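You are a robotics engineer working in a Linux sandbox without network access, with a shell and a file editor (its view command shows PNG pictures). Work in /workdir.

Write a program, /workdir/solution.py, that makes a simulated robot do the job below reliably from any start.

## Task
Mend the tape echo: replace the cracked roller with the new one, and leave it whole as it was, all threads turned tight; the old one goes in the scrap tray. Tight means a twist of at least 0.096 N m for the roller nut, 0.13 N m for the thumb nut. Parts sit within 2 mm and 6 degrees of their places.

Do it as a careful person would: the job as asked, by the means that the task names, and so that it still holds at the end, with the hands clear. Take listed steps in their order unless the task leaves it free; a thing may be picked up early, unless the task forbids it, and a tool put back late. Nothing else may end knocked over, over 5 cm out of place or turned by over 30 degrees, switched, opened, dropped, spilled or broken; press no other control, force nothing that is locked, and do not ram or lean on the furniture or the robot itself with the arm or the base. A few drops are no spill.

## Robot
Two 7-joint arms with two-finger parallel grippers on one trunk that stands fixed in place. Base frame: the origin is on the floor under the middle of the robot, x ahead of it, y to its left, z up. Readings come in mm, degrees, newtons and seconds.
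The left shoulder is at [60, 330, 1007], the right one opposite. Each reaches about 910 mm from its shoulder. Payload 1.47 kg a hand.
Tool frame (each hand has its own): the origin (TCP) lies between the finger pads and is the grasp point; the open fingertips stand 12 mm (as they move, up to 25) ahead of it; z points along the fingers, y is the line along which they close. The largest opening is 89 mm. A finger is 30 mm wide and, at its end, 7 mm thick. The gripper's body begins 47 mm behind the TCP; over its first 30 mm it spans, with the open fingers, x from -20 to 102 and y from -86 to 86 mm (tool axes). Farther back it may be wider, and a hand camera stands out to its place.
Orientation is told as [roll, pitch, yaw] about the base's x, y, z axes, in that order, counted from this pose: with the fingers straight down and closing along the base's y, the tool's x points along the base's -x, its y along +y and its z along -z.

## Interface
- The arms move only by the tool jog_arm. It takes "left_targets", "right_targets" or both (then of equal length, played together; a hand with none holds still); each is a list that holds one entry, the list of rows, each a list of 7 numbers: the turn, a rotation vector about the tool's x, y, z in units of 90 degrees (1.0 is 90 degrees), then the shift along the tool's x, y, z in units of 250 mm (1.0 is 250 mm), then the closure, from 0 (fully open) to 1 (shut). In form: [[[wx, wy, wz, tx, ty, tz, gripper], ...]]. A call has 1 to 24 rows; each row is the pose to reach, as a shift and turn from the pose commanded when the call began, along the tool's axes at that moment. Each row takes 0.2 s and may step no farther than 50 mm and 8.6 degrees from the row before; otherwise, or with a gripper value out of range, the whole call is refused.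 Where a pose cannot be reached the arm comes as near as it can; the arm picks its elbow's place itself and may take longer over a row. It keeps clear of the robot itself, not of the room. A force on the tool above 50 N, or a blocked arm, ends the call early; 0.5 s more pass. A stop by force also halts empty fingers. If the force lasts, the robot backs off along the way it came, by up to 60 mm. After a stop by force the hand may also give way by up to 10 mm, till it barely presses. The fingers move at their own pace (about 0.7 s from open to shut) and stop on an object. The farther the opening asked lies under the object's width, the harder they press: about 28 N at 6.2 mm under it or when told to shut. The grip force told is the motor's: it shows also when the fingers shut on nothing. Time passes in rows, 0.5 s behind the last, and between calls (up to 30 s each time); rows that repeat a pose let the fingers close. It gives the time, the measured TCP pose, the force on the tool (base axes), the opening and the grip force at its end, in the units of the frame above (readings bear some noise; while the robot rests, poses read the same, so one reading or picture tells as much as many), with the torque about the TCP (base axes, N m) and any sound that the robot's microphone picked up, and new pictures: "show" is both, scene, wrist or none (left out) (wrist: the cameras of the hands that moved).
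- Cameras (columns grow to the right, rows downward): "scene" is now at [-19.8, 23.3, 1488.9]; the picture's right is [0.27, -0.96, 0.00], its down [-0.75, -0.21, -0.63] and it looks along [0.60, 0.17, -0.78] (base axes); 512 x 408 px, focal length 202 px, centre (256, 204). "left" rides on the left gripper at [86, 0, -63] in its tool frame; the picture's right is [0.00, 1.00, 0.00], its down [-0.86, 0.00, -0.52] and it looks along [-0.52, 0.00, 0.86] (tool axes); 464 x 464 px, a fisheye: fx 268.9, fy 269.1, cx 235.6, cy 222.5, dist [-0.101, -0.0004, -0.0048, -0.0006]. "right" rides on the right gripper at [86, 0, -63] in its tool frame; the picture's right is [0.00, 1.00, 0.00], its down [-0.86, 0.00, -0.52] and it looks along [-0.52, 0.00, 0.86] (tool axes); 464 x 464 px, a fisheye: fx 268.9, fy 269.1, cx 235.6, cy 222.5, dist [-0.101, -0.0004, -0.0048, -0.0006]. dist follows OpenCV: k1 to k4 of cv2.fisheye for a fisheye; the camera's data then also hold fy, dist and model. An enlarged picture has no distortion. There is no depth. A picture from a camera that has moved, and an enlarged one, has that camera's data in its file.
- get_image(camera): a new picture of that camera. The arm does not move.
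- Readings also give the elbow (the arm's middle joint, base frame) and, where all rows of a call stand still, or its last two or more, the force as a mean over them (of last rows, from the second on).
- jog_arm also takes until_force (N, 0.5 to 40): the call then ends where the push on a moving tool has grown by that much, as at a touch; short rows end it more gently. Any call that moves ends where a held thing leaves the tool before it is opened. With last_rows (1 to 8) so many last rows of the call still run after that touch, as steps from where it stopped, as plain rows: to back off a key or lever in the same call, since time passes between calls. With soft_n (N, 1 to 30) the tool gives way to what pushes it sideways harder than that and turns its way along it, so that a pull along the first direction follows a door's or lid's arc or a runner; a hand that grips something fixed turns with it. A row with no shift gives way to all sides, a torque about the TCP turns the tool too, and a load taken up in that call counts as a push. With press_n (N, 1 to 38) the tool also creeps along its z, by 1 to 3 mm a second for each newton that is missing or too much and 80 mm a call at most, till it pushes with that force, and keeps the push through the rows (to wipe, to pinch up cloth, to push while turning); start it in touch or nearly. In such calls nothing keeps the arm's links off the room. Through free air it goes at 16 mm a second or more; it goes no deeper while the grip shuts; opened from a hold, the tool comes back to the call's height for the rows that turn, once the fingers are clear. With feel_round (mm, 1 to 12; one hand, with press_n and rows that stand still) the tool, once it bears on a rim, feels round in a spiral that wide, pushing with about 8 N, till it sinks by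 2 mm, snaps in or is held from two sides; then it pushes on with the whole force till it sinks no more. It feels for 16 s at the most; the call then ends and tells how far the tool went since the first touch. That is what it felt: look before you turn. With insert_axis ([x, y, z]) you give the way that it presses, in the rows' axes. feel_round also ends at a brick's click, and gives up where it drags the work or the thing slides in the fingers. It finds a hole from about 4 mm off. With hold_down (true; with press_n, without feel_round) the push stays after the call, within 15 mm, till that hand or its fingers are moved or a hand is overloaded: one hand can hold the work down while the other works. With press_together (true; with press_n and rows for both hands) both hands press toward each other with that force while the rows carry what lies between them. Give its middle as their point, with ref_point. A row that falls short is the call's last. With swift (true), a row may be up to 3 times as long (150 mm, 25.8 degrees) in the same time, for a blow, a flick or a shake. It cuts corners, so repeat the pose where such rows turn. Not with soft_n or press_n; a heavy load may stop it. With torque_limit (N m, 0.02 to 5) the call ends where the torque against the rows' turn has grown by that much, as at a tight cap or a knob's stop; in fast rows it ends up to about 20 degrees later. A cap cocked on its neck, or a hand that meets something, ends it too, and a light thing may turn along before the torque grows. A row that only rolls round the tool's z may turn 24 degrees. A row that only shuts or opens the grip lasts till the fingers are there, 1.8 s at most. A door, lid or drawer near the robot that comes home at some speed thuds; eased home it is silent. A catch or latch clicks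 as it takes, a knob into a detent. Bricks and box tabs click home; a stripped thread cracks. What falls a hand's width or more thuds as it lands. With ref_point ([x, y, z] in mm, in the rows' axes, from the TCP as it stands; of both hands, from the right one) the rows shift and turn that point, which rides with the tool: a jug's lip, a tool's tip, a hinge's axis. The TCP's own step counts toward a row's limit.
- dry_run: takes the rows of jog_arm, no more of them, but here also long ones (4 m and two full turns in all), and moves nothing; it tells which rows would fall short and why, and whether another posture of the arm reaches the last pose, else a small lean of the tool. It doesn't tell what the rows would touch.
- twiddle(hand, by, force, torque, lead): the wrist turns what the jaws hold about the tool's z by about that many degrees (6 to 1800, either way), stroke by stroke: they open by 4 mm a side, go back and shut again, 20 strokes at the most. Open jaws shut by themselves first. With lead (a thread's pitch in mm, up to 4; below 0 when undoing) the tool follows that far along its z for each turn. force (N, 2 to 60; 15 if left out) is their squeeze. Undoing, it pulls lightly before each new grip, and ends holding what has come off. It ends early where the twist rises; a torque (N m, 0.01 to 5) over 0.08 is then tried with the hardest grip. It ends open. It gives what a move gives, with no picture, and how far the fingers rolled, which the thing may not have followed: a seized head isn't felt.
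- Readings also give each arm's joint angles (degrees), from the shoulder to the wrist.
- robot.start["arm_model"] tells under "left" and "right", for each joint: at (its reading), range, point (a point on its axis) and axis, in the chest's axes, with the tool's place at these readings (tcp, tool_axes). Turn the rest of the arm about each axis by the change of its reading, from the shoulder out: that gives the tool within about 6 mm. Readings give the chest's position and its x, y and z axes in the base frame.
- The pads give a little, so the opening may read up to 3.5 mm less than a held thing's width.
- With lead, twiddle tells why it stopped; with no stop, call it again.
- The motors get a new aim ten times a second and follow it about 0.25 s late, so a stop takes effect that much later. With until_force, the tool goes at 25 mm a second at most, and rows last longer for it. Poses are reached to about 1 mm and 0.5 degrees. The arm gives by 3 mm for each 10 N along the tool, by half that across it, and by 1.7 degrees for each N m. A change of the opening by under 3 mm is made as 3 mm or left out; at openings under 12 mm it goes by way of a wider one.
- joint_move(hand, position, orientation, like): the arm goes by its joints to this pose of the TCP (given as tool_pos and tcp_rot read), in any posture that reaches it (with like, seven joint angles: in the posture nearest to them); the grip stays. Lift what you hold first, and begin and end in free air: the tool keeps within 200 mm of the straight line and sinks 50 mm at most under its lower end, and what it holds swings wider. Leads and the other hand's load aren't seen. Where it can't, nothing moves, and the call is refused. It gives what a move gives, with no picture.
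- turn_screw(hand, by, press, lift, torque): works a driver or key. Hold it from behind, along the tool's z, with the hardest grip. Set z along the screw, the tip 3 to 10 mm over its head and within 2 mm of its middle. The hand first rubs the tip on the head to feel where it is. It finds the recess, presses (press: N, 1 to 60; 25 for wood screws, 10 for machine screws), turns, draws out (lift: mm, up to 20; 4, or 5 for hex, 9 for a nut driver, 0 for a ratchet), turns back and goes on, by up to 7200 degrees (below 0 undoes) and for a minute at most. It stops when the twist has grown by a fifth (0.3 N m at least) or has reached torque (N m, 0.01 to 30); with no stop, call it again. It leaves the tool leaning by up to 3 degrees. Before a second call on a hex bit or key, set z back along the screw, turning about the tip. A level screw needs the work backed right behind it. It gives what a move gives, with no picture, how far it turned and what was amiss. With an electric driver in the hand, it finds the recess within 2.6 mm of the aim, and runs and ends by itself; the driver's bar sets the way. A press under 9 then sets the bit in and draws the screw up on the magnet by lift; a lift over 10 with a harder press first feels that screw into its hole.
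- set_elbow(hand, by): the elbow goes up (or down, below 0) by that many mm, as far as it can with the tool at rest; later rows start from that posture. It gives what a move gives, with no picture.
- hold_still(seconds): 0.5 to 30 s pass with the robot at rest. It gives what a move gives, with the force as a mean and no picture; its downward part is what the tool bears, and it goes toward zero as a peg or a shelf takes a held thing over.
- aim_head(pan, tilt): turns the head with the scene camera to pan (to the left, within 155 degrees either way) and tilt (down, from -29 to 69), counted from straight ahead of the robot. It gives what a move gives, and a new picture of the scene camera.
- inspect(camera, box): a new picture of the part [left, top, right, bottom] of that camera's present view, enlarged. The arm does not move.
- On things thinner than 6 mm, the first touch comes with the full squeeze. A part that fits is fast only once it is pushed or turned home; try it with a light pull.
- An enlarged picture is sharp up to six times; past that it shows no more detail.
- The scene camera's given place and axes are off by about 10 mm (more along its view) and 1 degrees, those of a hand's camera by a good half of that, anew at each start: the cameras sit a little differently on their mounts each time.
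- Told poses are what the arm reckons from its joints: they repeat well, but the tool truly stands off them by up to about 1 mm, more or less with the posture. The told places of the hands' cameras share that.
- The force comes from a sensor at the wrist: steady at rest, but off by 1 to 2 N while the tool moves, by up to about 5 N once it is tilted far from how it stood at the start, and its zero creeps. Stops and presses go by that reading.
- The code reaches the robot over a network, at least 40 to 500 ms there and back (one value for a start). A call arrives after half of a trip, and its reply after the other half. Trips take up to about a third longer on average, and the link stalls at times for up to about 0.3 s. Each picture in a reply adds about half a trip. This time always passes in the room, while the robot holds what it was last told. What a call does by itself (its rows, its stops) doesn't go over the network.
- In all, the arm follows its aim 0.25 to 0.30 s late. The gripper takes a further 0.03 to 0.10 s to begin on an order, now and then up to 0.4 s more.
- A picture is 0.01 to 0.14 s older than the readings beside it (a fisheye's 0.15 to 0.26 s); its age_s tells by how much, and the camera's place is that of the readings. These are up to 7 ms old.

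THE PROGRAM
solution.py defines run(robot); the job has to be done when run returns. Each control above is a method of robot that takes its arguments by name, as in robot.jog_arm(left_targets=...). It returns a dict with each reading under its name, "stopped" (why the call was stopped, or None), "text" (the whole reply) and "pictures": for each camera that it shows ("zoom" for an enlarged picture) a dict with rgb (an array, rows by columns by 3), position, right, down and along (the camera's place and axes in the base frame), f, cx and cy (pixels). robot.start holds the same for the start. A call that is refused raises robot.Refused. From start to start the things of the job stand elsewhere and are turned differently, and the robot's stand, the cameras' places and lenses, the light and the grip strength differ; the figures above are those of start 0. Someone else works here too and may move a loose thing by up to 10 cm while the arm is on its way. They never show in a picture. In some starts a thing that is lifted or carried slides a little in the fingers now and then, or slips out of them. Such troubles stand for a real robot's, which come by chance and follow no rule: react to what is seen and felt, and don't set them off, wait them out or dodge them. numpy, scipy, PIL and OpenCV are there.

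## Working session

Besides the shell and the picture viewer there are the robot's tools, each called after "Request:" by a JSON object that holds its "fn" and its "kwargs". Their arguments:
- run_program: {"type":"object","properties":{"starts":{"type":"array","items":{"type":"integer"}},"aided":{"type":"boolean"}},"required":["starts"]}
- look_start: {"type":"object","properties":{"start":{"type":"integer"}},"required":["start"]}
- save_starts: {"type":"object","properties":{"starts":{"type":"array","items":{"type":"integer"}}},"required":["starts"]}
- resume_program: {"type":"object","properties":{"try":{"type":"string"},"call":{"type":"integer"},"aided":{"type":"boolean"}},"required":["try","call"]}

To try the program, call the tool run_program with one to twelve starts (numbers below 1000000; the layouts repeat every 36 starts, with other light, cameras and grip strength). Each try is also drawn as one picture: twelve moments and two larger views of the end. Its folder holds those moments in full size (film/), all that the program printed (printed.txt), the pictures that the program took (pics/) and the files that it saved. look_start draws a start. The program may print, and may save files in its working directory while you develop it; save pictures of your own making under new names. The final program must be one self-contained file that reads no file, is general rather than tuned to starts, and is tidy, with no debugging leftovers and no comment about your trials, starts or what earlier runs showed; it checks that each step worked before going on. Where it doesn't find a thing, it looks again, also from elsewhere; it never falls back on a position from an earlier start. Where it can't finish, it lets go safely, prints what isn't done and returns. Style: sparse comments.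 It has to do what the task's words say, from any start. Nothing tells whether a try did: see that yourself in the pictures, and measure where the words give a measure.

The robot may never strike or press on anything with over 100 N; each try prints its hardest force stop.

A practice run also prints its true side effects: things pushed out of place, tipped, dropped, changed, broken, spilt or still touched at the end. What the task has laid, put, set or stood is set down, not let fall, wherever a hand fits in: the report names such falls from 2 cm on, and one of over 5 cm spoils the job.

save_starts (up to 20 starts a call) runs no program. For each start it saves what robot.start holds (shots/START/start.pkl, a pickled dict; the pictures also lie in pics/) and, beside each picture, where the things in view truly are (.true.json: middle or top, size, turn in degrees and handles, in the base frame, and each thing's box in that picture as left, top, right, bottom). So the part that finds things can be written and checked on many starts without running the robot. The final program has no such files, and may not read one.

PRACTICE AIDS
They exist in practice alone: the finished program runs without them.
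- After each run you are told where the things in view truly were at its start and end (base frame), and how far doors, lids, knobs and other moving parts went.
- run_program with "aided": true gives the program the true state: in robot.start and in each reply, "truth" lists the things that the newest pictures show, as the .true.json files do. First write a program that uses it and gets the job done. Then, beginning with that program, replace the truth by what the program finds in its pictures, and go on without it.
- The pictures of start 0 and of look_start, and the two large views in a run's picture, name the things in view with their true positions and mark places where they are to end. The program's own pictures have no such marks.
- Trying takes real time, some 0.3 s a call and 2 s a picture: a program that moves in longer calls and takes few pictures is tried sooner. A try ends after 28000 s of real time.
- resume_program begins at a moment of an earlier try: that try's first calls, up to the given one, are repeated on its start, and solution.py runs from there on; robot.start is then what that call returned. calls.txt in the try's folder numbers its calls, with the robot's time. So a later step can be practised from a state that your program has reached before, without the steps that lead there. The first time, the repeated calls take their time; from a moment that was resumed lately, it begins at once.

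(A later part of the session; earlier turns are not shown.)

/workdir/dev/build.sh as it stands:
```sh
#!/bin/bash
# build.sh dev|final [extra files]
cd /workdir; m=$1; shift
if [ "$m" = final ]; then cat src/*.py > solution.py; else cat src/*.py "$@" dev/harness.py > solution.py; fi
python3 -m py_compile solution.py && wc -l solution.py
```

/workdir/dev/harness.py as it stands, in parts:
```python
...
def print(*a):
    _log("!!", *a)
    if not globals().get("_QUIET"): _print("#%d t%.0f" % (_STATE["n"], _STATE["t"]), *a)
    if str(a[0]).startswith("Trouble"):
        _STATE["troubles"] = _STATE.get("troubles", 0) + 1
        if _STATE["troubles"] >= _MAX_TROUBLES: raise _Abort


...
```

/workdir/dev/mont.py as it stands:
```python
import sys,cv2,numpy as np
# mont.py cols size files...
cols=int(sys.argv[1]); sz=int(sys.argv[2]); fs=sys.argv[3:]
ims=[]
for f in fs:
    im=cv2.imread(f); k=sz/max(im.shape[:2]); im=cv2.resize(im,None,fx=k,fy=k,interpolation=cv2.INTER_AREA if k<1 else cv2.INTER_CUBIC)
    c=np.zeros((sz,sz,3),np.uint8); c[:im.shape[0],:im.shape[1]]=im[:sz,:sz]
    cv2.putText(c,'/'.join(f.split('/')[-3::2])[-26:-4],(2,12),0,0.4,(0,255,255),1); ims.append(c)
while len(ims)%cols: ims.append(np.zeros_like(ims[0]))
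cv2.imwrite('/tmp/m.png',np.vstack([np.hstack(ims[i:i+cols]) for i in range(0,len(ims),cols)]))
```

Request:
{"fn": "run_program", "kwargs": {"starts": [118,122,123,124,125,126,127,144,145,146,154,157], "aided": true}}

```text
start 118: the program ran to its end; ended at 2016 s after 707 calls; force stops 0; side effects: none; picture: runs/028_start118/film.png
truly, at the start (base frame, mm): new roller middle [650.0, -259.0, 747.0], turned -112.0 degrees; head cover middle [690.0, -70.0, 831.0], turned -90.0 degrees; thumb nut middle [690.0, 5.0, 845.0], turned -90.0 degrees; thumb nut middle [690.0, -145.0, 845.0], turned -90.0 degrees; echo scrap top [705.0, 210.0, 744.0], turned -90.0 degrees
truly, at the end (base frame, mm): new roller middle [690.0, -95.0, 807.0], turned -27.0 degrees; spacer collar middle [690.0, -95.0, 818.0], turned -110.0 degrees; head cover middle [690.0, -71.0, 831.0], turned -91.0 degrees; thumb nut middle [690.0, 5.0, 845.0], turned -7.0 degrees; thumb nut middle [690.0, -145.0, 845.0], turned -71.0 degrees; cracked roller middle [706.0, 212.0, 751.0], turned 120.0 degrees; echo scrap top [705.0, 210.0, 744.0], turned -90.0 degrees; scrap tray middle [705.0, 210.0, 752.0], turned -90.0 degrees; tape echo middle [729.0, -70.0, 793.0], turned -90.0 degrees
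#41 t73 Trouble: the fingers may have touched down beside a thumb nut.
#217 t874 Trouble: the roller nut has slipped out of the fingers.
#406 t1153 Trouble: the roller nut has not caught its thread.
#440 t1210 Trouble: the roller nut has not caught its thread.
#582 t1570 Trouble: the right thumb nut is no longer where it was.
#707 t2016 The roller is replaced and the echo is closed.
calls 707 sim 2015.8 real 3082

start 122: the program ran to its end; ended at 1679 s after 462 calls; force stops 0; side effects: none; picture: runs/028_start122/film.png
truly, at the start (base frame, mm): new roller middle [554.0, -268.0, 747.0], turned -137.0 degrees; head cover middle [640.0, 80.0, 831.0], turned -90.0 degrees; thumb nut middle [640.0, 155.0, 845.0], turned -90.0 degrees; thumb nut middle [640.0, 5.0, 845.0], turned -90.0 degrees; echo scrap top [655.0, 360.0, 744.0], turned -90.0 degrees
truly, at the end (base frame, mm): head cover middle [640.0, 81.0, 831.0], turned -91.0 degrees; thumb nut middle [640.0, 155.0, 845.0], turned -9.0 degrees; thumb nut middle [640.0, 5.0, 845.0], turned -19.0 degrees; cracked roller middle [658.0, 362.0, 751.0], turned 120.0 degrees; echo scrap top [655.0, 360.0, 744.0], turned -90.0 degrees; scrap tray middle [655.0, 360.0, 752.0], turned -90.0 degrees; tape echo middle [679.0, 80.0, 793.0], turned -90.0 degrees
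#462 t1678 The roller is replaced and the echo is closed.
calls 462 sim 1678.5 real 2585

start 123: the program ran to its end; ended at 1613 s after 467 calls; force stops 0; side effects: none; picture: runs/028_start123/film.png
truly, at the start (base frame, mm): new roller middle [780.0, -181.0, 747.0], turned -141.0 degrees; head cover middle [640.0, 80.0, 831.0], turned -90.0 degrees; thumb nut middle [640.0, 155.0, 845.0], turned -90.0 degrees; thumb nut middle [640.0, 5.0, 845.0], turned -90.0 degrees; echo scrap top [655.0, 360.0, 744.0], turned -90.0 degrees; scrap tray middle [655.0, 360.0, 752.0], turned -90.0 degrees
truly, at the end (base frame, mm): head cover middle [640.0, 80.0, 831.0], turned -90.0 degrees; thumb nut middle [640.0, 155.0, 845.0], turned 14.0 degrees; thumb nut middle [640.0, 5.0, 845.0], turned 5.0 degrees; cracked roller middle [658.0, 362.0, 751.0], turned 120.0 degrees; echo scrap top [655.0, 360.0, 744.0], turned -90.0 degrees; scrap tray middle [655.0, 360.0, 752.0], turned -90.0 degrees; tape echo middle [680.0, 80.0, 793.0], turned -90.0 degrees
#467 t1613 The roller is replaced and the echo is closed.
calls 467 sim 1612.6 real 2526

start 124: the program ran to its end; ended at 1666 s after 476 calls; force stops 0; side effects: none; picture: runs/028_start124/film.png
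truly, at the start (base frame, mm): new roller middle [566.0, -172.0, 747.0], turned -101.0 degrees; head cover middle [640.0, 30.0, 831.0], turned -90.0 degrees; thumb nut middle [640.0, 105.0, 845.0], turned -90.0 degrees; thumb nut middle [640.0, -45.0, 845.0], turned -90.0 degrees; echo scrap top [655.0, 310.0, 744.0], turned -90.0 degrees; scrap tray middle [655.0, 310.0, 752.0], turned -90.0 degrees; tape echo middle [679.0, 30.0, 793.0], turned -90.0 degrees
truly, at the end (base frame, mm): head cover middle [641.0, 30.0, 831.0], turned -90.0 degrees; thumb nut middle [640.0, 105.0, 845.0], turned 170.0 degrees; thumb nut middle [640.0, -45.0, 845.0], turned -133.0 degrees; cracked roller middle [658.0, 311.0, 751.0], turned 120.0 degrees; echo scrap top [655.0, 310.0, 744.0], turned -90.0 degrees; scrap tray middle [655.0, 310.0, 752.0], turned -90.0 degrees; tape echo middle [680.0, 30.0, 793.0], turned -90.0 degrees
#476 t1666 The roller is replaced and the echo is closed.
calls 476 sim 1666.4 real 2558

start 125: the program ran to its end; ended at 1812 s after 525 calls; force stops 0; side effects: none; picture: runs/028_start125/film.png
truly, at the start (base frame, mm): new roller middle [655.0, -313.0, 747.0], turned 108.0 degrees; head cover middle [640.0, -70.0, 831.0], turned -90.0 degrees; thumb nut middle [640.0, 5.0, 845.0], turned -90.0 degrees; thumb nut middle [640.0, -145.0, 845.0], turned -90.0 degrees; echo scrap top [655.0, 210.0, 744.0], turned -90.0 degrees
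truly, at the end (base frame, mm): head cover middle [640.0, -70.0, 831.0], turned -90.0 degrees; thumb nut middle [640.0, 5.0, 845.0], turned 0.0 degrees; thumb nut middle [640.0, -145.0, 845.0], turned -123.0 degrees; cracked roller middle [656.0, 212.0, 751.0], turned 119.0 degrees; echo scrap top [655.0, 210.0, 744.0], turned -90.0 degrees; scrap tray middle [655.0, 210.0, 752.0], turned -90.0 degrees; tape echo middle [680.0, -70.0, 793.0], turned -90.0 degrees
#279 t1004 Trouble: the new roller has slipped out of the fingers.
#525 t1812 The roller is replaced and the echo is closed.
calls 525 sim 1811.5 real 2776

start 126: the program ran to its end; ended at 1650 s after 488 calls; force stops 0; side effects: none; picture: runs/028_start126/film.png
truly, at the start (base frame, mm): new roller middle [683.0, -259.0, 747.0], turned -152.0 degrees; head cover middle [690.0, -20.0, 831.0], turned -90.0 degrees; thumb nut middle [690.0, 55.0, 845.0], turned -90.0 degrees; thumb nut middle [690.0, -95.0, 845.0], turned -90.0 degrees; echo scrap top [705.0, 260.0, 744.0], turned -90.0 degrees; tape echo middle [729.0, -20.0, 793.0], turned -90.0 degrees
truly, at the end (base frame, mm): new roller middle [690.0, -45.0, 807.0], turned 68.0 degrees; spacer collar middle [690.0, -45.0, 818.0], turned -79.0 degrees; head cover middle [691.0, -20.0, 831.0], turned -90.0 degrees; thumb nut middle [690.0, 55.0, 845.0], turned -100.0 degrees; thumb nut middle [690.0, -95.0, 845.0], turned -130.0 degrees; cracked roller middle [708.0, 259.0, 751.0], turned 120.0 degrees; echo scrap top [705.0, 260.0, 744.0], turned -90.0 degrees; scrap tray middle [705.0, 260.0, 752.0], turned -90.0 degrees; tape echo middle [730.0, -20.0, 793.0], turned -90.0 degrees
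#294 t973 Trouble: the spacer collar is no longer where it was.
#488 t1650 The roller is replaced and the echo is closed.
calls 488 sim 1650.3 real 2599

start 127: the program ran to its end; ended at 1699 s after 477 calls; force stops 0; side effects: none; picture: runs/028_start127/film.png
truly, at the start (base frame, mm): new roller middle [761.0, -434.0, 747.0], turned 49.0 degrees; head cover middle [640.0, -120.0, 831.0], turned -90.0 degrees; thumb nut middle [640.0, -45.0, 845.0], turned -90.0 degrees; thumb nut middle [640.0, -195.0, 845.0], turned -90.0 degrees; echo scrap top [655.0, 160.0, 744.0], turned -90.0 degrees
truly, at the end (base frame, mm): head cover middle [640.0, -120.0, 831.0], turned -90.0 degrees; thumb nut middle [640.0, -45.0, 845.0], turned -130.0 degrees; thumb nut middle [640.0, -195.0, 845.0], turned -137.0 degrees; cracked roller middle [658.0, 162.0, 751.0], turned 120.0 degrees; echo scrap top [655.0, 160.0, 744.0], turned -90.0 degrees; scrap tray middle [655.0, 160.0, 752.0], turned -90.0 degrees; tape echo middle [680.0, -120.0, 793.0], turned -90.0 degrees
#477 t1699 The roller is replaced and the echo is closed.
calls 477 sim 1699.3 real 2615

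start 144: the program ran to its end; ended at 1610 s after 449 calls; force stops 0; side effects: none; picture: runs/028_start144/film.png
truly, at the start (base frame, mm): new roller middle [567.0, -128.0, 747.0], turned 37.0 degrees; head cover middle [640.0, 80.0, 831.0], turned -90.0 degrees; thumb nut middle [640.0, 155.0, 845.0], turned -90.0 degrees; thumb nut middle [640.0, 5.0, 845.0], turned -90.0 degrees; echo scrap top [655.0, 360.0, 744.0], turned -90.0 degrees; tape echo middle [679.0, 80.0, 793.0], turned -90.0 degrees
truly, at the end (base frame, mm): head cover middle [641.0, 80.0, 831.0], turned -90.0 degrees; thumb nut middle [640.0, 155.0, 845.0], turned 12.0 degrees; thumb nut middle [640.0, 5.0, 845.0], turned 3.0 degrees; cracked roller middle [655.0, 362.0, 751.0], turned 119.0 degrees; echo scrap top [655.0, 360.0, 744.0], turned -90.0 degrees; scrap tray middle [655.0, 360.0, 752.0], turned -90.0 degrees; tape echo middle [680.0, 80.0, 793.0], turned -90.0 degrees
#449 t1610 The roller is replaced and the echo is closed.
calls 449 sim 1610.4 real 2618

start 145: the program ran to its end; ended at 1579 s after 483 calls; force stops 0; side effects: none; picture: runs/028_start145/film.png
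truly, at the start (base frame, mm): new roller middle [634.0, -318.0, 747.0], turned -104.0 degrees; head cover middle [640.0, -70.0, 831.0], turned -90.0 degrees; thumb nut middle [640.0, 5.0, 845.0], turned -90.0 degrees; thumb nut middle [640.0, -145.0, 845.0], turned -90.0 degrees; echo scrap top [655.0, 210.0, 744.0], turned -90.0 degrees; tape echo middle [679.0, -70.0, 793.0], turned -90.0 degrees; scrap tray middle [655.0, 210.0, 752.0], turned -90.0 degrees
truly, at the end (base frame, mm): head cover middle [640.0, -69.0, 831.0], turned -91.0 degrees; thumb nut middle [640.0, 5.0, 845.0], turned -1.0 degrees; thumb nut middle [640.0, -145.0, 845.0], turned -144.0 degrees; cracked roller middle [655.0, 212.0, 751.0], turned 120.0 degrees; echo scrap top [655.0, 210.0, 744.0], turned -90.0 degrees; scrap tray middle [655.0, 210.0, 752.0], turned -90.0 degrees; tape echo middle [679.0, -70.0, 793.0], turned -90.0 degrees
#271 t900 Trouble: the new roller is no longer where it was.
#483 t1578 The roller is replaced and the echo is closed.
calls 483 sim 1578.5 real 2546

start 146: the program ran to its end; ended at 1633 s after 472 calls; force stops 0; side effects: none; picture: runs/028_start146/film.png
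truly, at the start (base frame, mm): new roller middle [614.0, -218.0, 747.0], turned -166.0 degrees; head cover middle [640.0, -20.0, 831.0], turned -90.0 degrees; thumb nut middle [640.0, 55.0, 845.0], turned -90.0 degrees; thumb nut middle [640.0, -95.0, 845.0], turned -90.0 degrees; echo scrap top [655.0, 260.0, 744.0], turned -90.0 degrees
truly, at the end (base frame, mm): head cover middle [640.0, -19.0, 831.0], turned -91.0 degrees; thumb nut middle [640.0, 55.0, 845.0], turned -8.0 degrees; thumb nut middle [640.0, -95.0, 845.0], turned 174.0 degrees; cracked roller middle [657.0, 263.0, 751.0], turned 120.0 degrees; echo scrap top [655.0, 260.0, 744.0], turned -90.0 degrees; scrap tray middle [655.0, 260.0, 752.0], turned -90.0 degrees; tape echo middle [680.0, -20.0, 793.0], turned -90.0 degrees
#472 t1633 The roller is replaced and the echo is closed.
calls 472 sim 1633.3 real 2450

start 154: the program ran to its end; ended at 1643 s after 467 calls; force stops 0; side effects: none; picture: runs/028_start154/film.png
truly, at the start (base frame, mm): new roller middle [650.0, -259.0, 747.0], turned -112.0 degrees; head cover middle [690.0, -70.0, 831.0], turned -90.0 degrees; thumb nut middle [690.0, 5.0, 845.0], turned -90.0 degrees; thumb nut middle [690.0, -145.0, 845.0], turned -90.0 degrees; echo scrap top [705.0, 210.0, 744.0], turned -90.0 degrees; scrap tray middle [705.0, 210.0, 752.0], turned -90.0 degrees
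truly, at the end (base frame, mm): new roller middle [690.0, -95.0, 807.0], turned -28.0 degrees; head cover middle [691.0, -70.0, 831.0], turned -90.0 degrees; thumb nut middle [690.0, 5.0, 845.0], turned 99.0 degrees; thumb nut middle [690.0, -145.0, 845.0], turned -135.0 degrees; cracked roller middle [709.0, 212.0, 751.0], turned 100.0 degrees; echo scrap top [705.0, 210.0, 744.0], turned -90.0 degrees; scrap tray middle [705.0, 210.0, 752.0], turned -90.0 degrees; tape echo middle [730.0, -70.0, 793.0], turned -90.0 degrees
#467 t1643 The roller is replaced and the echo is closed.
calls 467 sim 1642.6 real 2583

start 157: the program ran to its end; ended at 1828 s after 488 calls; force stops 0; side effects: none; picture: runs/028_start157/film.png
truly, at the start (base frame, mm): new roller middle [641.0, -235.0, 747.0], turned 68.0 degrees; head cover middle [690.0, 30.0, 831.0], turned -90.0 degrees; thumb nut middle [690.0, 105.0, 845.0], turned -90.0 degrees; thumb nut middle [690.0, -45.0, 845.0], turned -90.0 degrees; echo scrap top [705.0, 310.0, 744.0], turned -90.0 degrees
truly, at the end (base frame, mm): new roller middle [690.0, 5.0, 807.0], turned -112.0 degrees; head cover middle [690.0, 31.0, 831.0], turned -90.0 degrees; thumb nut middle [690.0, 105.0, 845.0], turned 76.0 degrees; thumb nut middle [690.0, -45.0, 845.0], turned -153.0 degrees; cracked roller middle [706.0, 312.0, 751.0], turned 120.0 degrees; echo scrap top [705.0, 310.0, 744.0], turned -90.0 degrees; scrap tray middle [705.0, 310.0, 752.0], turned -90.0 degrees; tape echo middle [729.0, 30.0, 793.0], turned -90.0 degrees
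#488 t1828 The roller is replaced and the echo is closed.
calls 488 sim 1827.8 real 2705
```

```bash
cd /workdir; diff -r src old/src_028 && dev/build.sh final; md5sum solution.py; grep -c "truth\|pickle\|open(" solution.py; tail -22 solution.py; ls runs | tail -3
```

```text
1430 solution.py
7938dbe0b1870283497a4f1de754a0a2  solution.py
0
                  for part in (new, collar, roller_nut, cover, right_nut, left_nut))]


def run(robot):
    job = Job(robot)
    todo = ["everything"]
    try:
        job.prepare()
        steps = job.steps()
        todo = [name for name, _, _ in steps]
        for _, step, part in steps:
            job.persist(step, part)
            todo.pop(0)
    except (Trouble, robot.Refused) as trouble:
        print(f"Stopped: {trouble}. Not done: {', '.join(todo)}.")
    try:
        if job.busy:
            job.rest(job.busy)
    except (Trouble, robot.Refused) as trouble:
        print(f"The hand is not back at rest: {trouble}.")
    if not todo:
        print("The roller is replaced and the echo is closed.")
028_start146
028_start154
028_start157
```

Request:
{"fn": "run_program", "kwargs": {"starts": [20,21,22,23,24,25,26,27,28,29,30,31], "aided": false}}

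```text
start 20: the program ran to its end; ended at 1695 s after 507 calls; force stops 0; side effects: none; picture: runs/029_start20/film.png
truly, at the start (base frame, mm): new roller middle [581.0, -264.0, 747.0], turned 65.0 degrees; head cover middle [690.0, 30.0, 831.0], turned -90.0 degrees; thumb nut middle [690.0, 105.0, 845.0], turned -90.0 degrees; thumb nut middle [690.0, -45.0, 845.0], turned -90.0 degrees; echo scrap top [705.0, 310.0, 744.0], turned -90.0 degrees
truly, at the end (base frame, mm): new roller middle [690.0, 5.0, 807.0], turned -75.0 degrees; head cover middle [690.0, 31.0, 831.0], turned -90.0 degrees; thumb nut middle [690.0, 105.0, 845.0], turned -174.0 degrees; thumb nut middle [690.0, -45.0, 845.0], turned -100.0 degrees; cracked roller middle [708.0, 312.0, 751.0], turned 120.0 degrees; echo scrap top [705.0, 310.0, 744.0], turned -90.0 degrees; scrap tray middle [705.0, 310.0, 752.0], turned -90.0 degrees; tape echo middle [729.0, 30.0, 793.0], turned -90.0 degrees
Trouble: the fingers may have touched down beside a thumb nut.
The roller is replaced and the echo is closed.

start 21: the program ran to its end; ended at 1645 s after 476 calls; force stops 0; side effects: none; picture: runs/029_start21/film.png
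truly, at the start (base frame, mm): new roller middle [645.0, -174.0, 747.0], turned -12.0 degrees; head cover middle [690.0, 30.0, 831.0], turned -90.0 degrees; thumb nut middle [690.0, 105.0, 845.0], turned -90.0 degrees; thumb nut middle [690.0, -45.0, 845.0], turned -90.0 degrees; cracked roller middle [690.0, 5.0, 807.0], turned -90.0 degrees; echo scrap top [705.0, 310.0, 744.0], turned -90.0 degrees
truly, at the end (base frame, mm): new roller middle [690.0, 5.0, 807.0], turned 48.0 degrees; head cover middle [690.0, 30.0, 831.0], turned -90.0 degrees; thumb nut middle [690.0, 105.0, 845.0], turned 6.0 degrees; thumb nut middle [690.0, -45.0, 845.0], turned -119.0 degrees; cracked roller middle [708.0, 312.0, 751.0], turned 120.0 degrees; echo scrap top [705.0, 310.0, 744.0], turned -90.0 degrees; scrap tray middle [705.0, 310.0, 752.0], turned -90.0 degrees; tape echo middle [730.0, 30.0, 793.0], turned -90.0 degrees
The roller is replaced and the echo is closed.

start 22: the program ran to its end; ended at 1752 s after 491 calls; force stops 0; side effects: none; picture: runs/029_start22/film.png
truly, at the start (base frame, mm): new roller middle [694.0, -180.0, 747.0], turned 44.0 degrees; head cover middle [640.0, 30.0, 831.0], turned -90.0 degrees; thumb nut middle [640.0, 105.0, 845.0], turned -90.0 degrees; thumb nut middle [640.0, -45.0, 845.0], turned -90.0 degrees; echo scrap top [655.0, 310.0, 744.0], turned -90.0 degrees
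truly, at the end (base frame, mm): head cover middle [639.0, 30.0, 831.0], turned -90.0 degrees; thumb nut middle [640.0, 105.0, 845.0], turned 8.0 degrees; thumb nut middle [640.0, -45.0, 845.0], turned -122.0 degrees; cracked roller middle [658.0, 311.0, 751.0], turned 120.0 degrees; echo scrap top [655.0, 310.0, 744.0], turned -90.0 degrees; scrap tray middle [655.0, 310.0, 752.0], turned -90.0 degrees; tape echo middle [680.0, 30.0, 793.0], turned -90.0 degrees
Trouble: the new roller is no longer where it was.
The roller is replaced and the echo is closed.

start 23: the program ran to its end; ended at 1647 s after 469 calls; force stops 0; side effects: none; picture: runs/029_start23/film.png
truly, at the start (base frame, mm): new roller middle [670.0, -227.0, 747.0], turned 119.0 degrees; head cover middle [690.0, 30.0, 831.0], turned -90.0 degrees; thumb nut middle [690.0, 105.0, 845.0], turned -90.0 degrees; thumb nut middle [690.0, -45.0, 845.0], turned -90.0 degrees; echo scrap top [705.0, 310.0, 744.0], turned -90.0 degrees; scrap tray middle [705.0, 310.0, 752.0], turned -90.0 degrees
truly, at the end (base frame, mm): new roller middle [690.0, 5.0, 807.0], turned -40.0 degrees; head cover middle [690.0, 30.0, 831.0], turned -90.0 degrees; thumb nut middle [690.0, 105.0, 845.0], turned -2.0 degrees; thumb nut middle [690.0, -45.0, 845.0], turned -135.0 degrees; cracked roller middle [708.0, 312.0, 751.0], turned 120.0 degrees; echo scrap top [705.0, 310.0, 744.0], turned -90.0 degrees; scrap tray middle [705.0, 310.0, 752.0], turned -90.0 degrees; tape echo middle [729.0, 30.0, 793.0], turned -90.0 degrees
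The roller is replaced and the echo is closed.

start 24: the program ran to its end; ended at 1833 s after 628 calls; force stops 0; side effects: none; picture: runs/029_start24/film.png
truly, at the start (base frame, mm): new roller middle [706.0, -400.0, 747.0], turned 67.0 degrees; head cover middle [640.0, -70.0, 831.0], turned -90.0 degrees; thumb nut middle [640.0, 5.0, 845.0], turned -90.0 degrees; thumb nut middle [640.0, -145.0, 845.0], turned -90.0 degrees; echo scrap top [655.0, 210.0, 744.0], turned -90.0 degrees; tape echo middle [679.0, -70.0, 793.0], turned -90.0 degrees
truly, at the end (base frame, mm): head cover middle [640.0, -69.0, 831.0], turned -91.0 degrees; thumb nut middle [640.0, 5.0, 845.0], turned 15.0 degrees; thumb nut middle [640.0, -145.0, 845.0], turned -139.0 degrees; cracked roller middle [659.0, 212.0, 751.0], turned 120.0 degrees; echo scrap top [655.0, 210.0, 744.0], turned -90.0 degrees; scrap tray middle [655.0, 210.0, 752.0], turned -90.0 degrees; tape echo middle [680.0, -70.0, 793.0], turned -90.0 degrees
Trouble: the roller nut has slipped out of the fingers.
Trouble: the roller nut has not caught its thread.
Trouble: the roller nut has not caught its thread.
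The roller is replaced and the echo is closed.

start 25: the program ran to its end; ended at 1704 s after 472 calls; force stops 0; side effects: none; picture: runs/029_start25/film.png
truly, at the start (base frame, mm): new roller middle [747.0, -258.0, 747.0], turned 115.0 degrees; head cover middle [640.0, 30.0, 831.0], turned -90.0 degrees; thumb nut middle [640.0, 105.0, 845.0], turned -90.0 degrees; thumb nut middle [640.0, -45.0, 845.0], turned -90.0 degrees; echo scrap top [655.0, 310.0, 744.0], turned -90.0 degrees; scrap tray middle [655.0, 310.0, 752.0], turned -90.0 degrees; tape echo middle [679.0, 30.0, 793.0], turned -90.0 degrees
truly, at the end (base frame, mm): head cover middle [641.0, 30.0, 831.0], turned -90.0 degrees; thumb nut middle [640.0, 105.0, 845.0], turned 109.0 degrees; thumb nut middle [640.0, -45.0, 845.0], turned -135.0 degrees; cracked roller middle [658.0, 312.0, 751.0], turned 120.0 degrees; echo scrap top [655.0, 310.0, 744.0], turned -90.0 degrees; scrap tray middle [655.0, 310.0, 752.0], turned -90.0 degrees; tape echo middle [680.0, 30.0, 793.0], turned -90.0 degrees
The roller is replaced and the echo is closed.

start 26: the program ran to its end; ended at 1581 s after 467 calls; force stops 0; side effects: none; picture: runs/029_start26/film.png
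truly, at the start (base frame, mm): new roller middle [570.0, -230.0, 747.0], turned -129.0 degrees; head cover middle [640.0, -20.0, 831.0], turned -90.0 degrees; thumb nut middle [640.0, 55.0, 845.0], turned -90.0 degrees; thumb nut middle [640.0, -95.0, 845.0], turned -90.0 degrees; echo scrap top [655.0, 260.0, 744.0], turned -90.0 degrees; scrap tray middle [655.0, 260.0, 752.0], turned -90.0 degrees; tape echo middle [679.0, -20.0, 793.0], turned -90.0 degrees
truly, at the end (base frame, mm): head cover middle [640.0, -20.0, 831.0], turned -90.0 degrees; roller nut middle [640.0, -45.0, 827.0], turned -139.0 degrees; thumb nut middle [640.0, 55.0, 845.0], turned -2.0 degrees; thumb nut middle [640.0, -95.0, 845.0], turned -155.0 degrees; cracked roller middle [659.0, 262.0, 751.0], turned 120.0 degrees; echo scrap top [655.0, 260.0, 744.0], turned -90.0 degrees; scrap tray middle [655.0, 260.0, 752.0], turned -90.0 degrees; tape echo middle [680.0, -20.0, 793.0], turned -90.0 degrees
The roller is replaced and the echo is closed.

start 27: the program ran to its end; ended at 1780 s after 466 calls; force stops 0; side effects: none; picture: runs/029_start27/film.png
truly, at the start (base frame, mm): new roller middle [671.0, -166.0, 747.0], turned -125.0 degrees; head cover middle [640.0, 80.0, 831.0], turned -90.0 degrees; thumb nut middle [640.0, 155.0, 845.0], turned -90.0 degrees; thumb nut middle [640.0, 5.0, 845.0], turned -90.0 degrees; echo scrap top [655.0, 360.0, 744.0], turned -90.0 degrees
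truly, at the end (base frame, mm): head cover middle [641.0, 79.0, 831.0], turned -90.0 degrees; thumb nut middle [640.0, 155.0, 845.0], turned 171.0 degrees; thumb nut middle [640.0, 5.0, 845.0], turned 4.0 degrees; cracked roller middle [655.0, 362.0, 751.0], turned 120.0 degrees; echo scrap top [655.0, 360.0, 744.0], turned -90.0 degrees; scrap tray middle [655.0, 360.0, 752.0], turned -90.0 degrees; tape echo middle [680.0, 80.0, 793.0], turned -90.0 degrees
The roller is replaced and the echo is closed.

start 28: the program ran to its end; ended at 1690 s after 467 calls; force stops 0; side effects: none; picture: runs/029_start28/film.png
truly, at the start (base frame, mm): new roller middle [703.0, -240.0, 747.0], turned -106.0 degrees; head cover middle [640.0, -20.0, 831.0], turned -90.0 degrees; thumb nut middle [640.0, 55.0, 845.0], turned -90.0 degrees; thumb nut middle [640.0, -95.0, 845.0], turned -90.0 degrees; echo scrap top [655.0, 260.0, 744.0], turned -90.0 degrees; scrap tray middle [655.0, 260.0, 752.0], turned -90.0 degrees; tape echo middle [679.0, -20.0, 793.0], turned -90.0 degrees
truly, at the end (base frame, mm): head cover middle [640.0, -20.0, 831.0], turned -90.0 degrees; thumb nut middle [640.0, 55.0, 845.0], turned 7.0 degrees; thumb nut middle [640.0, -95.0, 845.0], turned -141.0 degrees; cracked roller middle [658.0, 262.0, 751.0], turned 120.0 degrees; echo scrap top [655.0, 260.0, 744.0], turned -90.0 degrees; scrap tray middle [655.0, 260.0, 752.0], turned -90.0 degrees; tape echo middle [679.0, -20.0, 793.0], turned -90.0 degrees
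The roller is replaced and the echo is closed.

start 29: the program ran to its end; ended at 1820 s after 545 calls; force stops 0; side effects: none; picture: runs/029_start29/film.png
truly, at the start (base frame, mm): new roller middle [734.0, -281.0, 747.0], turned -11.0 degrees; head cover middle [640.0, -20.0, 831.0], turned -90.0 degrees; thumb nut middle [640.0, 55.0, 845.0], turned -90.0 degrees; thumb nut middle [640.0, -95.0, 845.0], turned -90.0 degrees; echo scrap top [655.0, 260.0, 744.0], turned -90.0 degrees
truly, at the end (base frame, mm): head cover middle [641.0, -20.0, 831.0], turned -90.0 degrees; thumb nut middle [640.0, 55.0, 845.0], turned -93.0 degrees; thumb nut middle [640.0, -95.0, 845.0], turned -136.0 degrees; cracked roller middle [656.0, 263.0, 751.0], turned -82.0 degrees; echo scrap top [655.0, 260.0, 744.0], turned -90.0 degrees; scrap tray middle [655.0, 260.0, 752.0], turned -90.0 degrees; tape echo middle [679.0, -20.0, 793.0], turned -90.0 degrees
Trouble: the cracked roller has slipped out of the fingers.
Trouble: the cracked roller is no longer where it was.
Trouble: the right thumb nut has slipped out of the fingers.
The roller is replaced and the echo is closed.

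start 30: the program ran to its end; ended at 1653 s after 496 calls; force stops 0; side effects: none; picture: runs/029_start30/film.png
truly, at the start (base frame, mm): new roller middle [773.0, -288.0, 747.0], turned -155.0 degrees; head cover middle [640.0, -70.0, 831.0], turned -90.0 degrees; thumb nut middle [640.0, 5.0, 845.0], turned -90.0 degrees; thumb nut middle [640.0, -145.0, 845.0], turned -90.0 degrees; echo scrap top [655.0, 210.0, 744.0], turned -90.0 degrees; tape echo middle [679.0, -70.0, 793.0], turned -90.0 degrees
truly, at the end (base frame, mm): head cover middle [641.0, -70.0, 831.0], turned -90.0 degrees; thumb nut middle [640.0, 5.0, 845.0], turned 6.0 degrees; thumb nut middle [640.0, -145.0, 845.0], turned -131.0 degrees; cracked roller middle [659.0, 209.0, 751.0], turned 120.0 degrees; echo scrap top [655.0, 210.0, 744.0], turned -90.0 degrees; scrap tray middle [655.0, 210.0, 752.0], turned -90.0 degrees; tape echo middle [680.0, -70.0, 793.0], turned -90.0 degrees
Trouble: the cracked roller has slipped out of the fingers.
The roller is replaced and the echo is closed.

start 31: the program ran to its end; ended at 1668 s after 480 calls; force stops 0; side effects: none; picture: runs/029_start31/film.png
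truly, at the start (base frame, mm): new roller middle [663.0, -328.0, 747.0], turned -91.0 degrees; head cover middle [640.0, -20.0, 831.0], turned -90.0 degrees; thumb nut middle [640.0, 55.0, 845.0], turned -90.0 degrees; thumb nut middle [640.0, -95.0, 845.0], turned -90.0 degrees; echo scrap top [655.0, 260.0, 744.0], turned -90.0 degrees
truly, at the end (base frame, mm): head cover middle [641.0, -20.0, 831.0], turned -90.0 degrees; thumb nut middle [640.0, 55.0, 845.0], turned -179.0 degrees; thumb nut middle [640.0, -95.0, 845.0], turned -125.0 degrees; cracked roller middle [658.0, 262.0, 751.0], turned 120.0 degrees; echo scrap top [655.0, 260.0, 744.0], turned -90.0 degrees; scrap tray middle [655.0, 260.0, 752.0], turned -90.0 degrees; tape echo middle [680.0, -20.0, 793.0], turned -90.0 degrees
Trouble: the fingers have missed the roller nut.
The roller is replaced and the echo is closed.
```

```bash
cd /workdir; ls runs/029_start31 runs/029_start31/film; grep -n "twiddle" runs/029_start31/calls.txt | cut -c1-220; cat runs/029_start31/printed.txt
```

```text
runs/029_start31:
calls.txt
film
film.png
pics
printed.txt
solution.py

runs/029_start31/film:
00_0s.png
01_42s.png
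02_71s.png
03_100s.png
04_127s.png
05_161s.png
06_366s.png
07_582s.png
08_802s.png
09_1046s.png
10_1301s.png
11_1668s.png
99:99 231.1 s twiddle
100:100 303.5 s twiddle
101:101 347.7 s twiddle
124:124 447.9 s twiddle
125:125 521.6 s twiddle
126:126 552.1 s twiddle
170:170 689.8 s twiddle
171:171 761.2 s twiddle
172:172 791.4 s twiddle
368:368 1170.1 s twiddle
369:369 1235.3 s twiddle
431:431 1398.1 s twiddle
432:432 1463.0 s twiddle
475:475 1596.7 s twiddle
476:476 1661.9 s twiddle
Trouble: the fingers have missed the roller nut.
The roller is replaced and the echo is closed.
```

View /workdir/runs/029_start31/film.png

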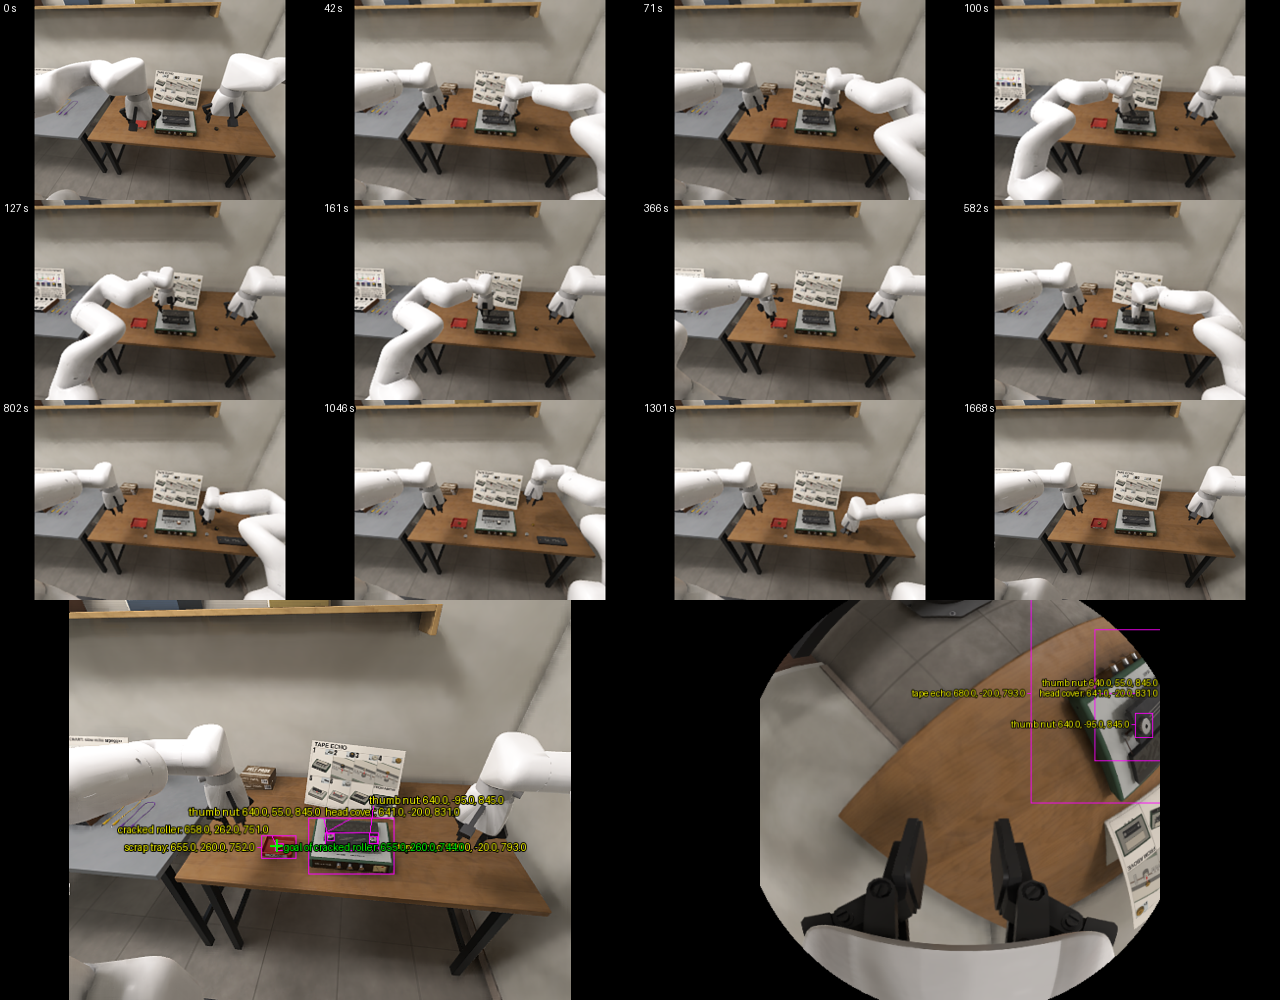

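```bash
cd /workdir; sed -n 1,20p dev/rep.py; sed -n 366,378p runs/029_start31/calls.txt; ls runs/029_start31/pics/*.png | wc -l; grep -c "inspect\|get_image" runs/029_start31/calls.txt; cat $(ls runs/029_start31/pics/*zoom.json | sed -n 60p) | head -c 600
```

```text
import pickle,glob,os,sys,json,cv2,numpy as np
sys.path.insert(0,'/workdir/dev')
from vis import load
def table(run):
    """call number -> picture file"""
    d=pickle.load(open(f'/workdir/runs/{run}/replies.pkl','rb'))
    fs=[f for f in sorted(glob.glob(f'/workdir/runs/{run}/pics/*.png'),key=lambda f:int(os.path.basename(f).split('_')[0])) if not os.path.basename(f).startswith('000_')]
    ns=[i for i,r in enumerate(d['replies']) if i and r['pictures']]
    return d,dict(zip(ns,fs))
if __name__=='__main__':
    # rep.py cols size run:call ...
    fs=[]
    for a in sys.argv[3:]:
        run,ns=a.split(':'); t=table(run)[1]; fs+=[t[max(c for c in t if c<=int(n))] for n in ns.split(",")]
    os.system(f'python3 /workdir/dev/mont.py {sys.argv[1]} {sys.argv[2]} '+' '.join(fs))
366 1108.4 s jog_arm
367 1109.8 s jog_arm
368 1170.1 s twiddle
369 1235.3 s twiddle
370 1236.8 s jog_arm
371 1238.0 s hold_still
372 1238.3 s inspect
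373 1240.0 s jog_arm
374 1244.6 s jog_arm
375 1245.9 s hold_still
376 1246.1 s inspect
377 1251.0 s jog_arm
378 1252.2 s hold_still
95
92
{"position": [628.8, -269.5, 831.5], "right": [0.4986, 0.8668, -0.0046], "down": [0.744, -0.4253, 0.5153], "along": [0.4447, -0.2603, -0.8571], "f": 1309.3, "cx": 267.6, "cy": -90.7, "age_s": 0.238}
```

```bash
cd /workdir; cat > dev/check.py <<'EOF'
import sys,glob,os
def table(run):
    calls=[l.split() for l in open(run+'/calls.txt') if l[0].isdigit()]
    fs=[f for f in sorted(glob.glob(run+'/pics/*.png'),key=lambda f:int(os.path.basename(f).split('_')[0])) if not os.path.basename(f).startswith('000_')]
    ns=[int(c[0]) for c in calls if c[-1] in('inspect','get_image')]
    assert len(ns)==len(fs),(run,len(ns),len(fs))
    return calls,dict(zip(ns,fs))
if __name__=='__main__':
    out=[]
    for run in sorted(glob.glob('/workdir/runs/%s_*'%sys.argv[1])):
        calls,t=table(run); tw=[int(c[0]) for c in calls if c[-1]=='twiddle']
        ends=[n for n in tw if n+1 not in tw]
        print(os.path.basename(run),len(ends),'twiddle groups',ends)
        out.append(t[min(n for n in t if n>ends[-3])])
    os.system('python3 /workdir/dev/mont.py 4 330 '+' '.join(out)+'; cp /tmp/m.png /tmp/stack.png')
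    os.system('python3 /workdir/dev/mont.py 4 400 '+' '.join(sorted(glob.glob('/workdir/runs/%s_*/film/11_*.png'%sys.argv[1])))+'; cp /tmp/m.png /tmp/ends.png')
EOF
python3 dev/check.py 029
```

```text
029_start20 6 twiddle groups [136, 161, 211, 392, 460, 503]
029_start21 6 twiddle groups [104, 129, 178, 362, 429, 472]
029_start22 6 twiddle groups [104, 129, 178, 379, 445, 487]
029_start23 6 twiddle groups [102, 127, 175, 356, 421, 465]
029_start24 6 twiddle groups [101, 129, 176, 515, 579, 624]
029_start25 6 twiddle groups [102, 129, 178, 357, 425, 468]
029_start26 6 twiddle groups [103, 128, 175, 354, 419, 463]
029_start27 6 twiddle groups [102, 126, 174, 356, 422, 462]
029_start28 6 twiddle groups [104, 129, 176, 354, 419, 463]
029_start29 6 twiddle groups [101, 126, 173, 401, 495, 541]
029_start30 6 twiddle groups [104, 132, 179, 382, 447, 492]
029_start31 6 twiddle groups [101, 126, 172, 369, 432, 476]
```

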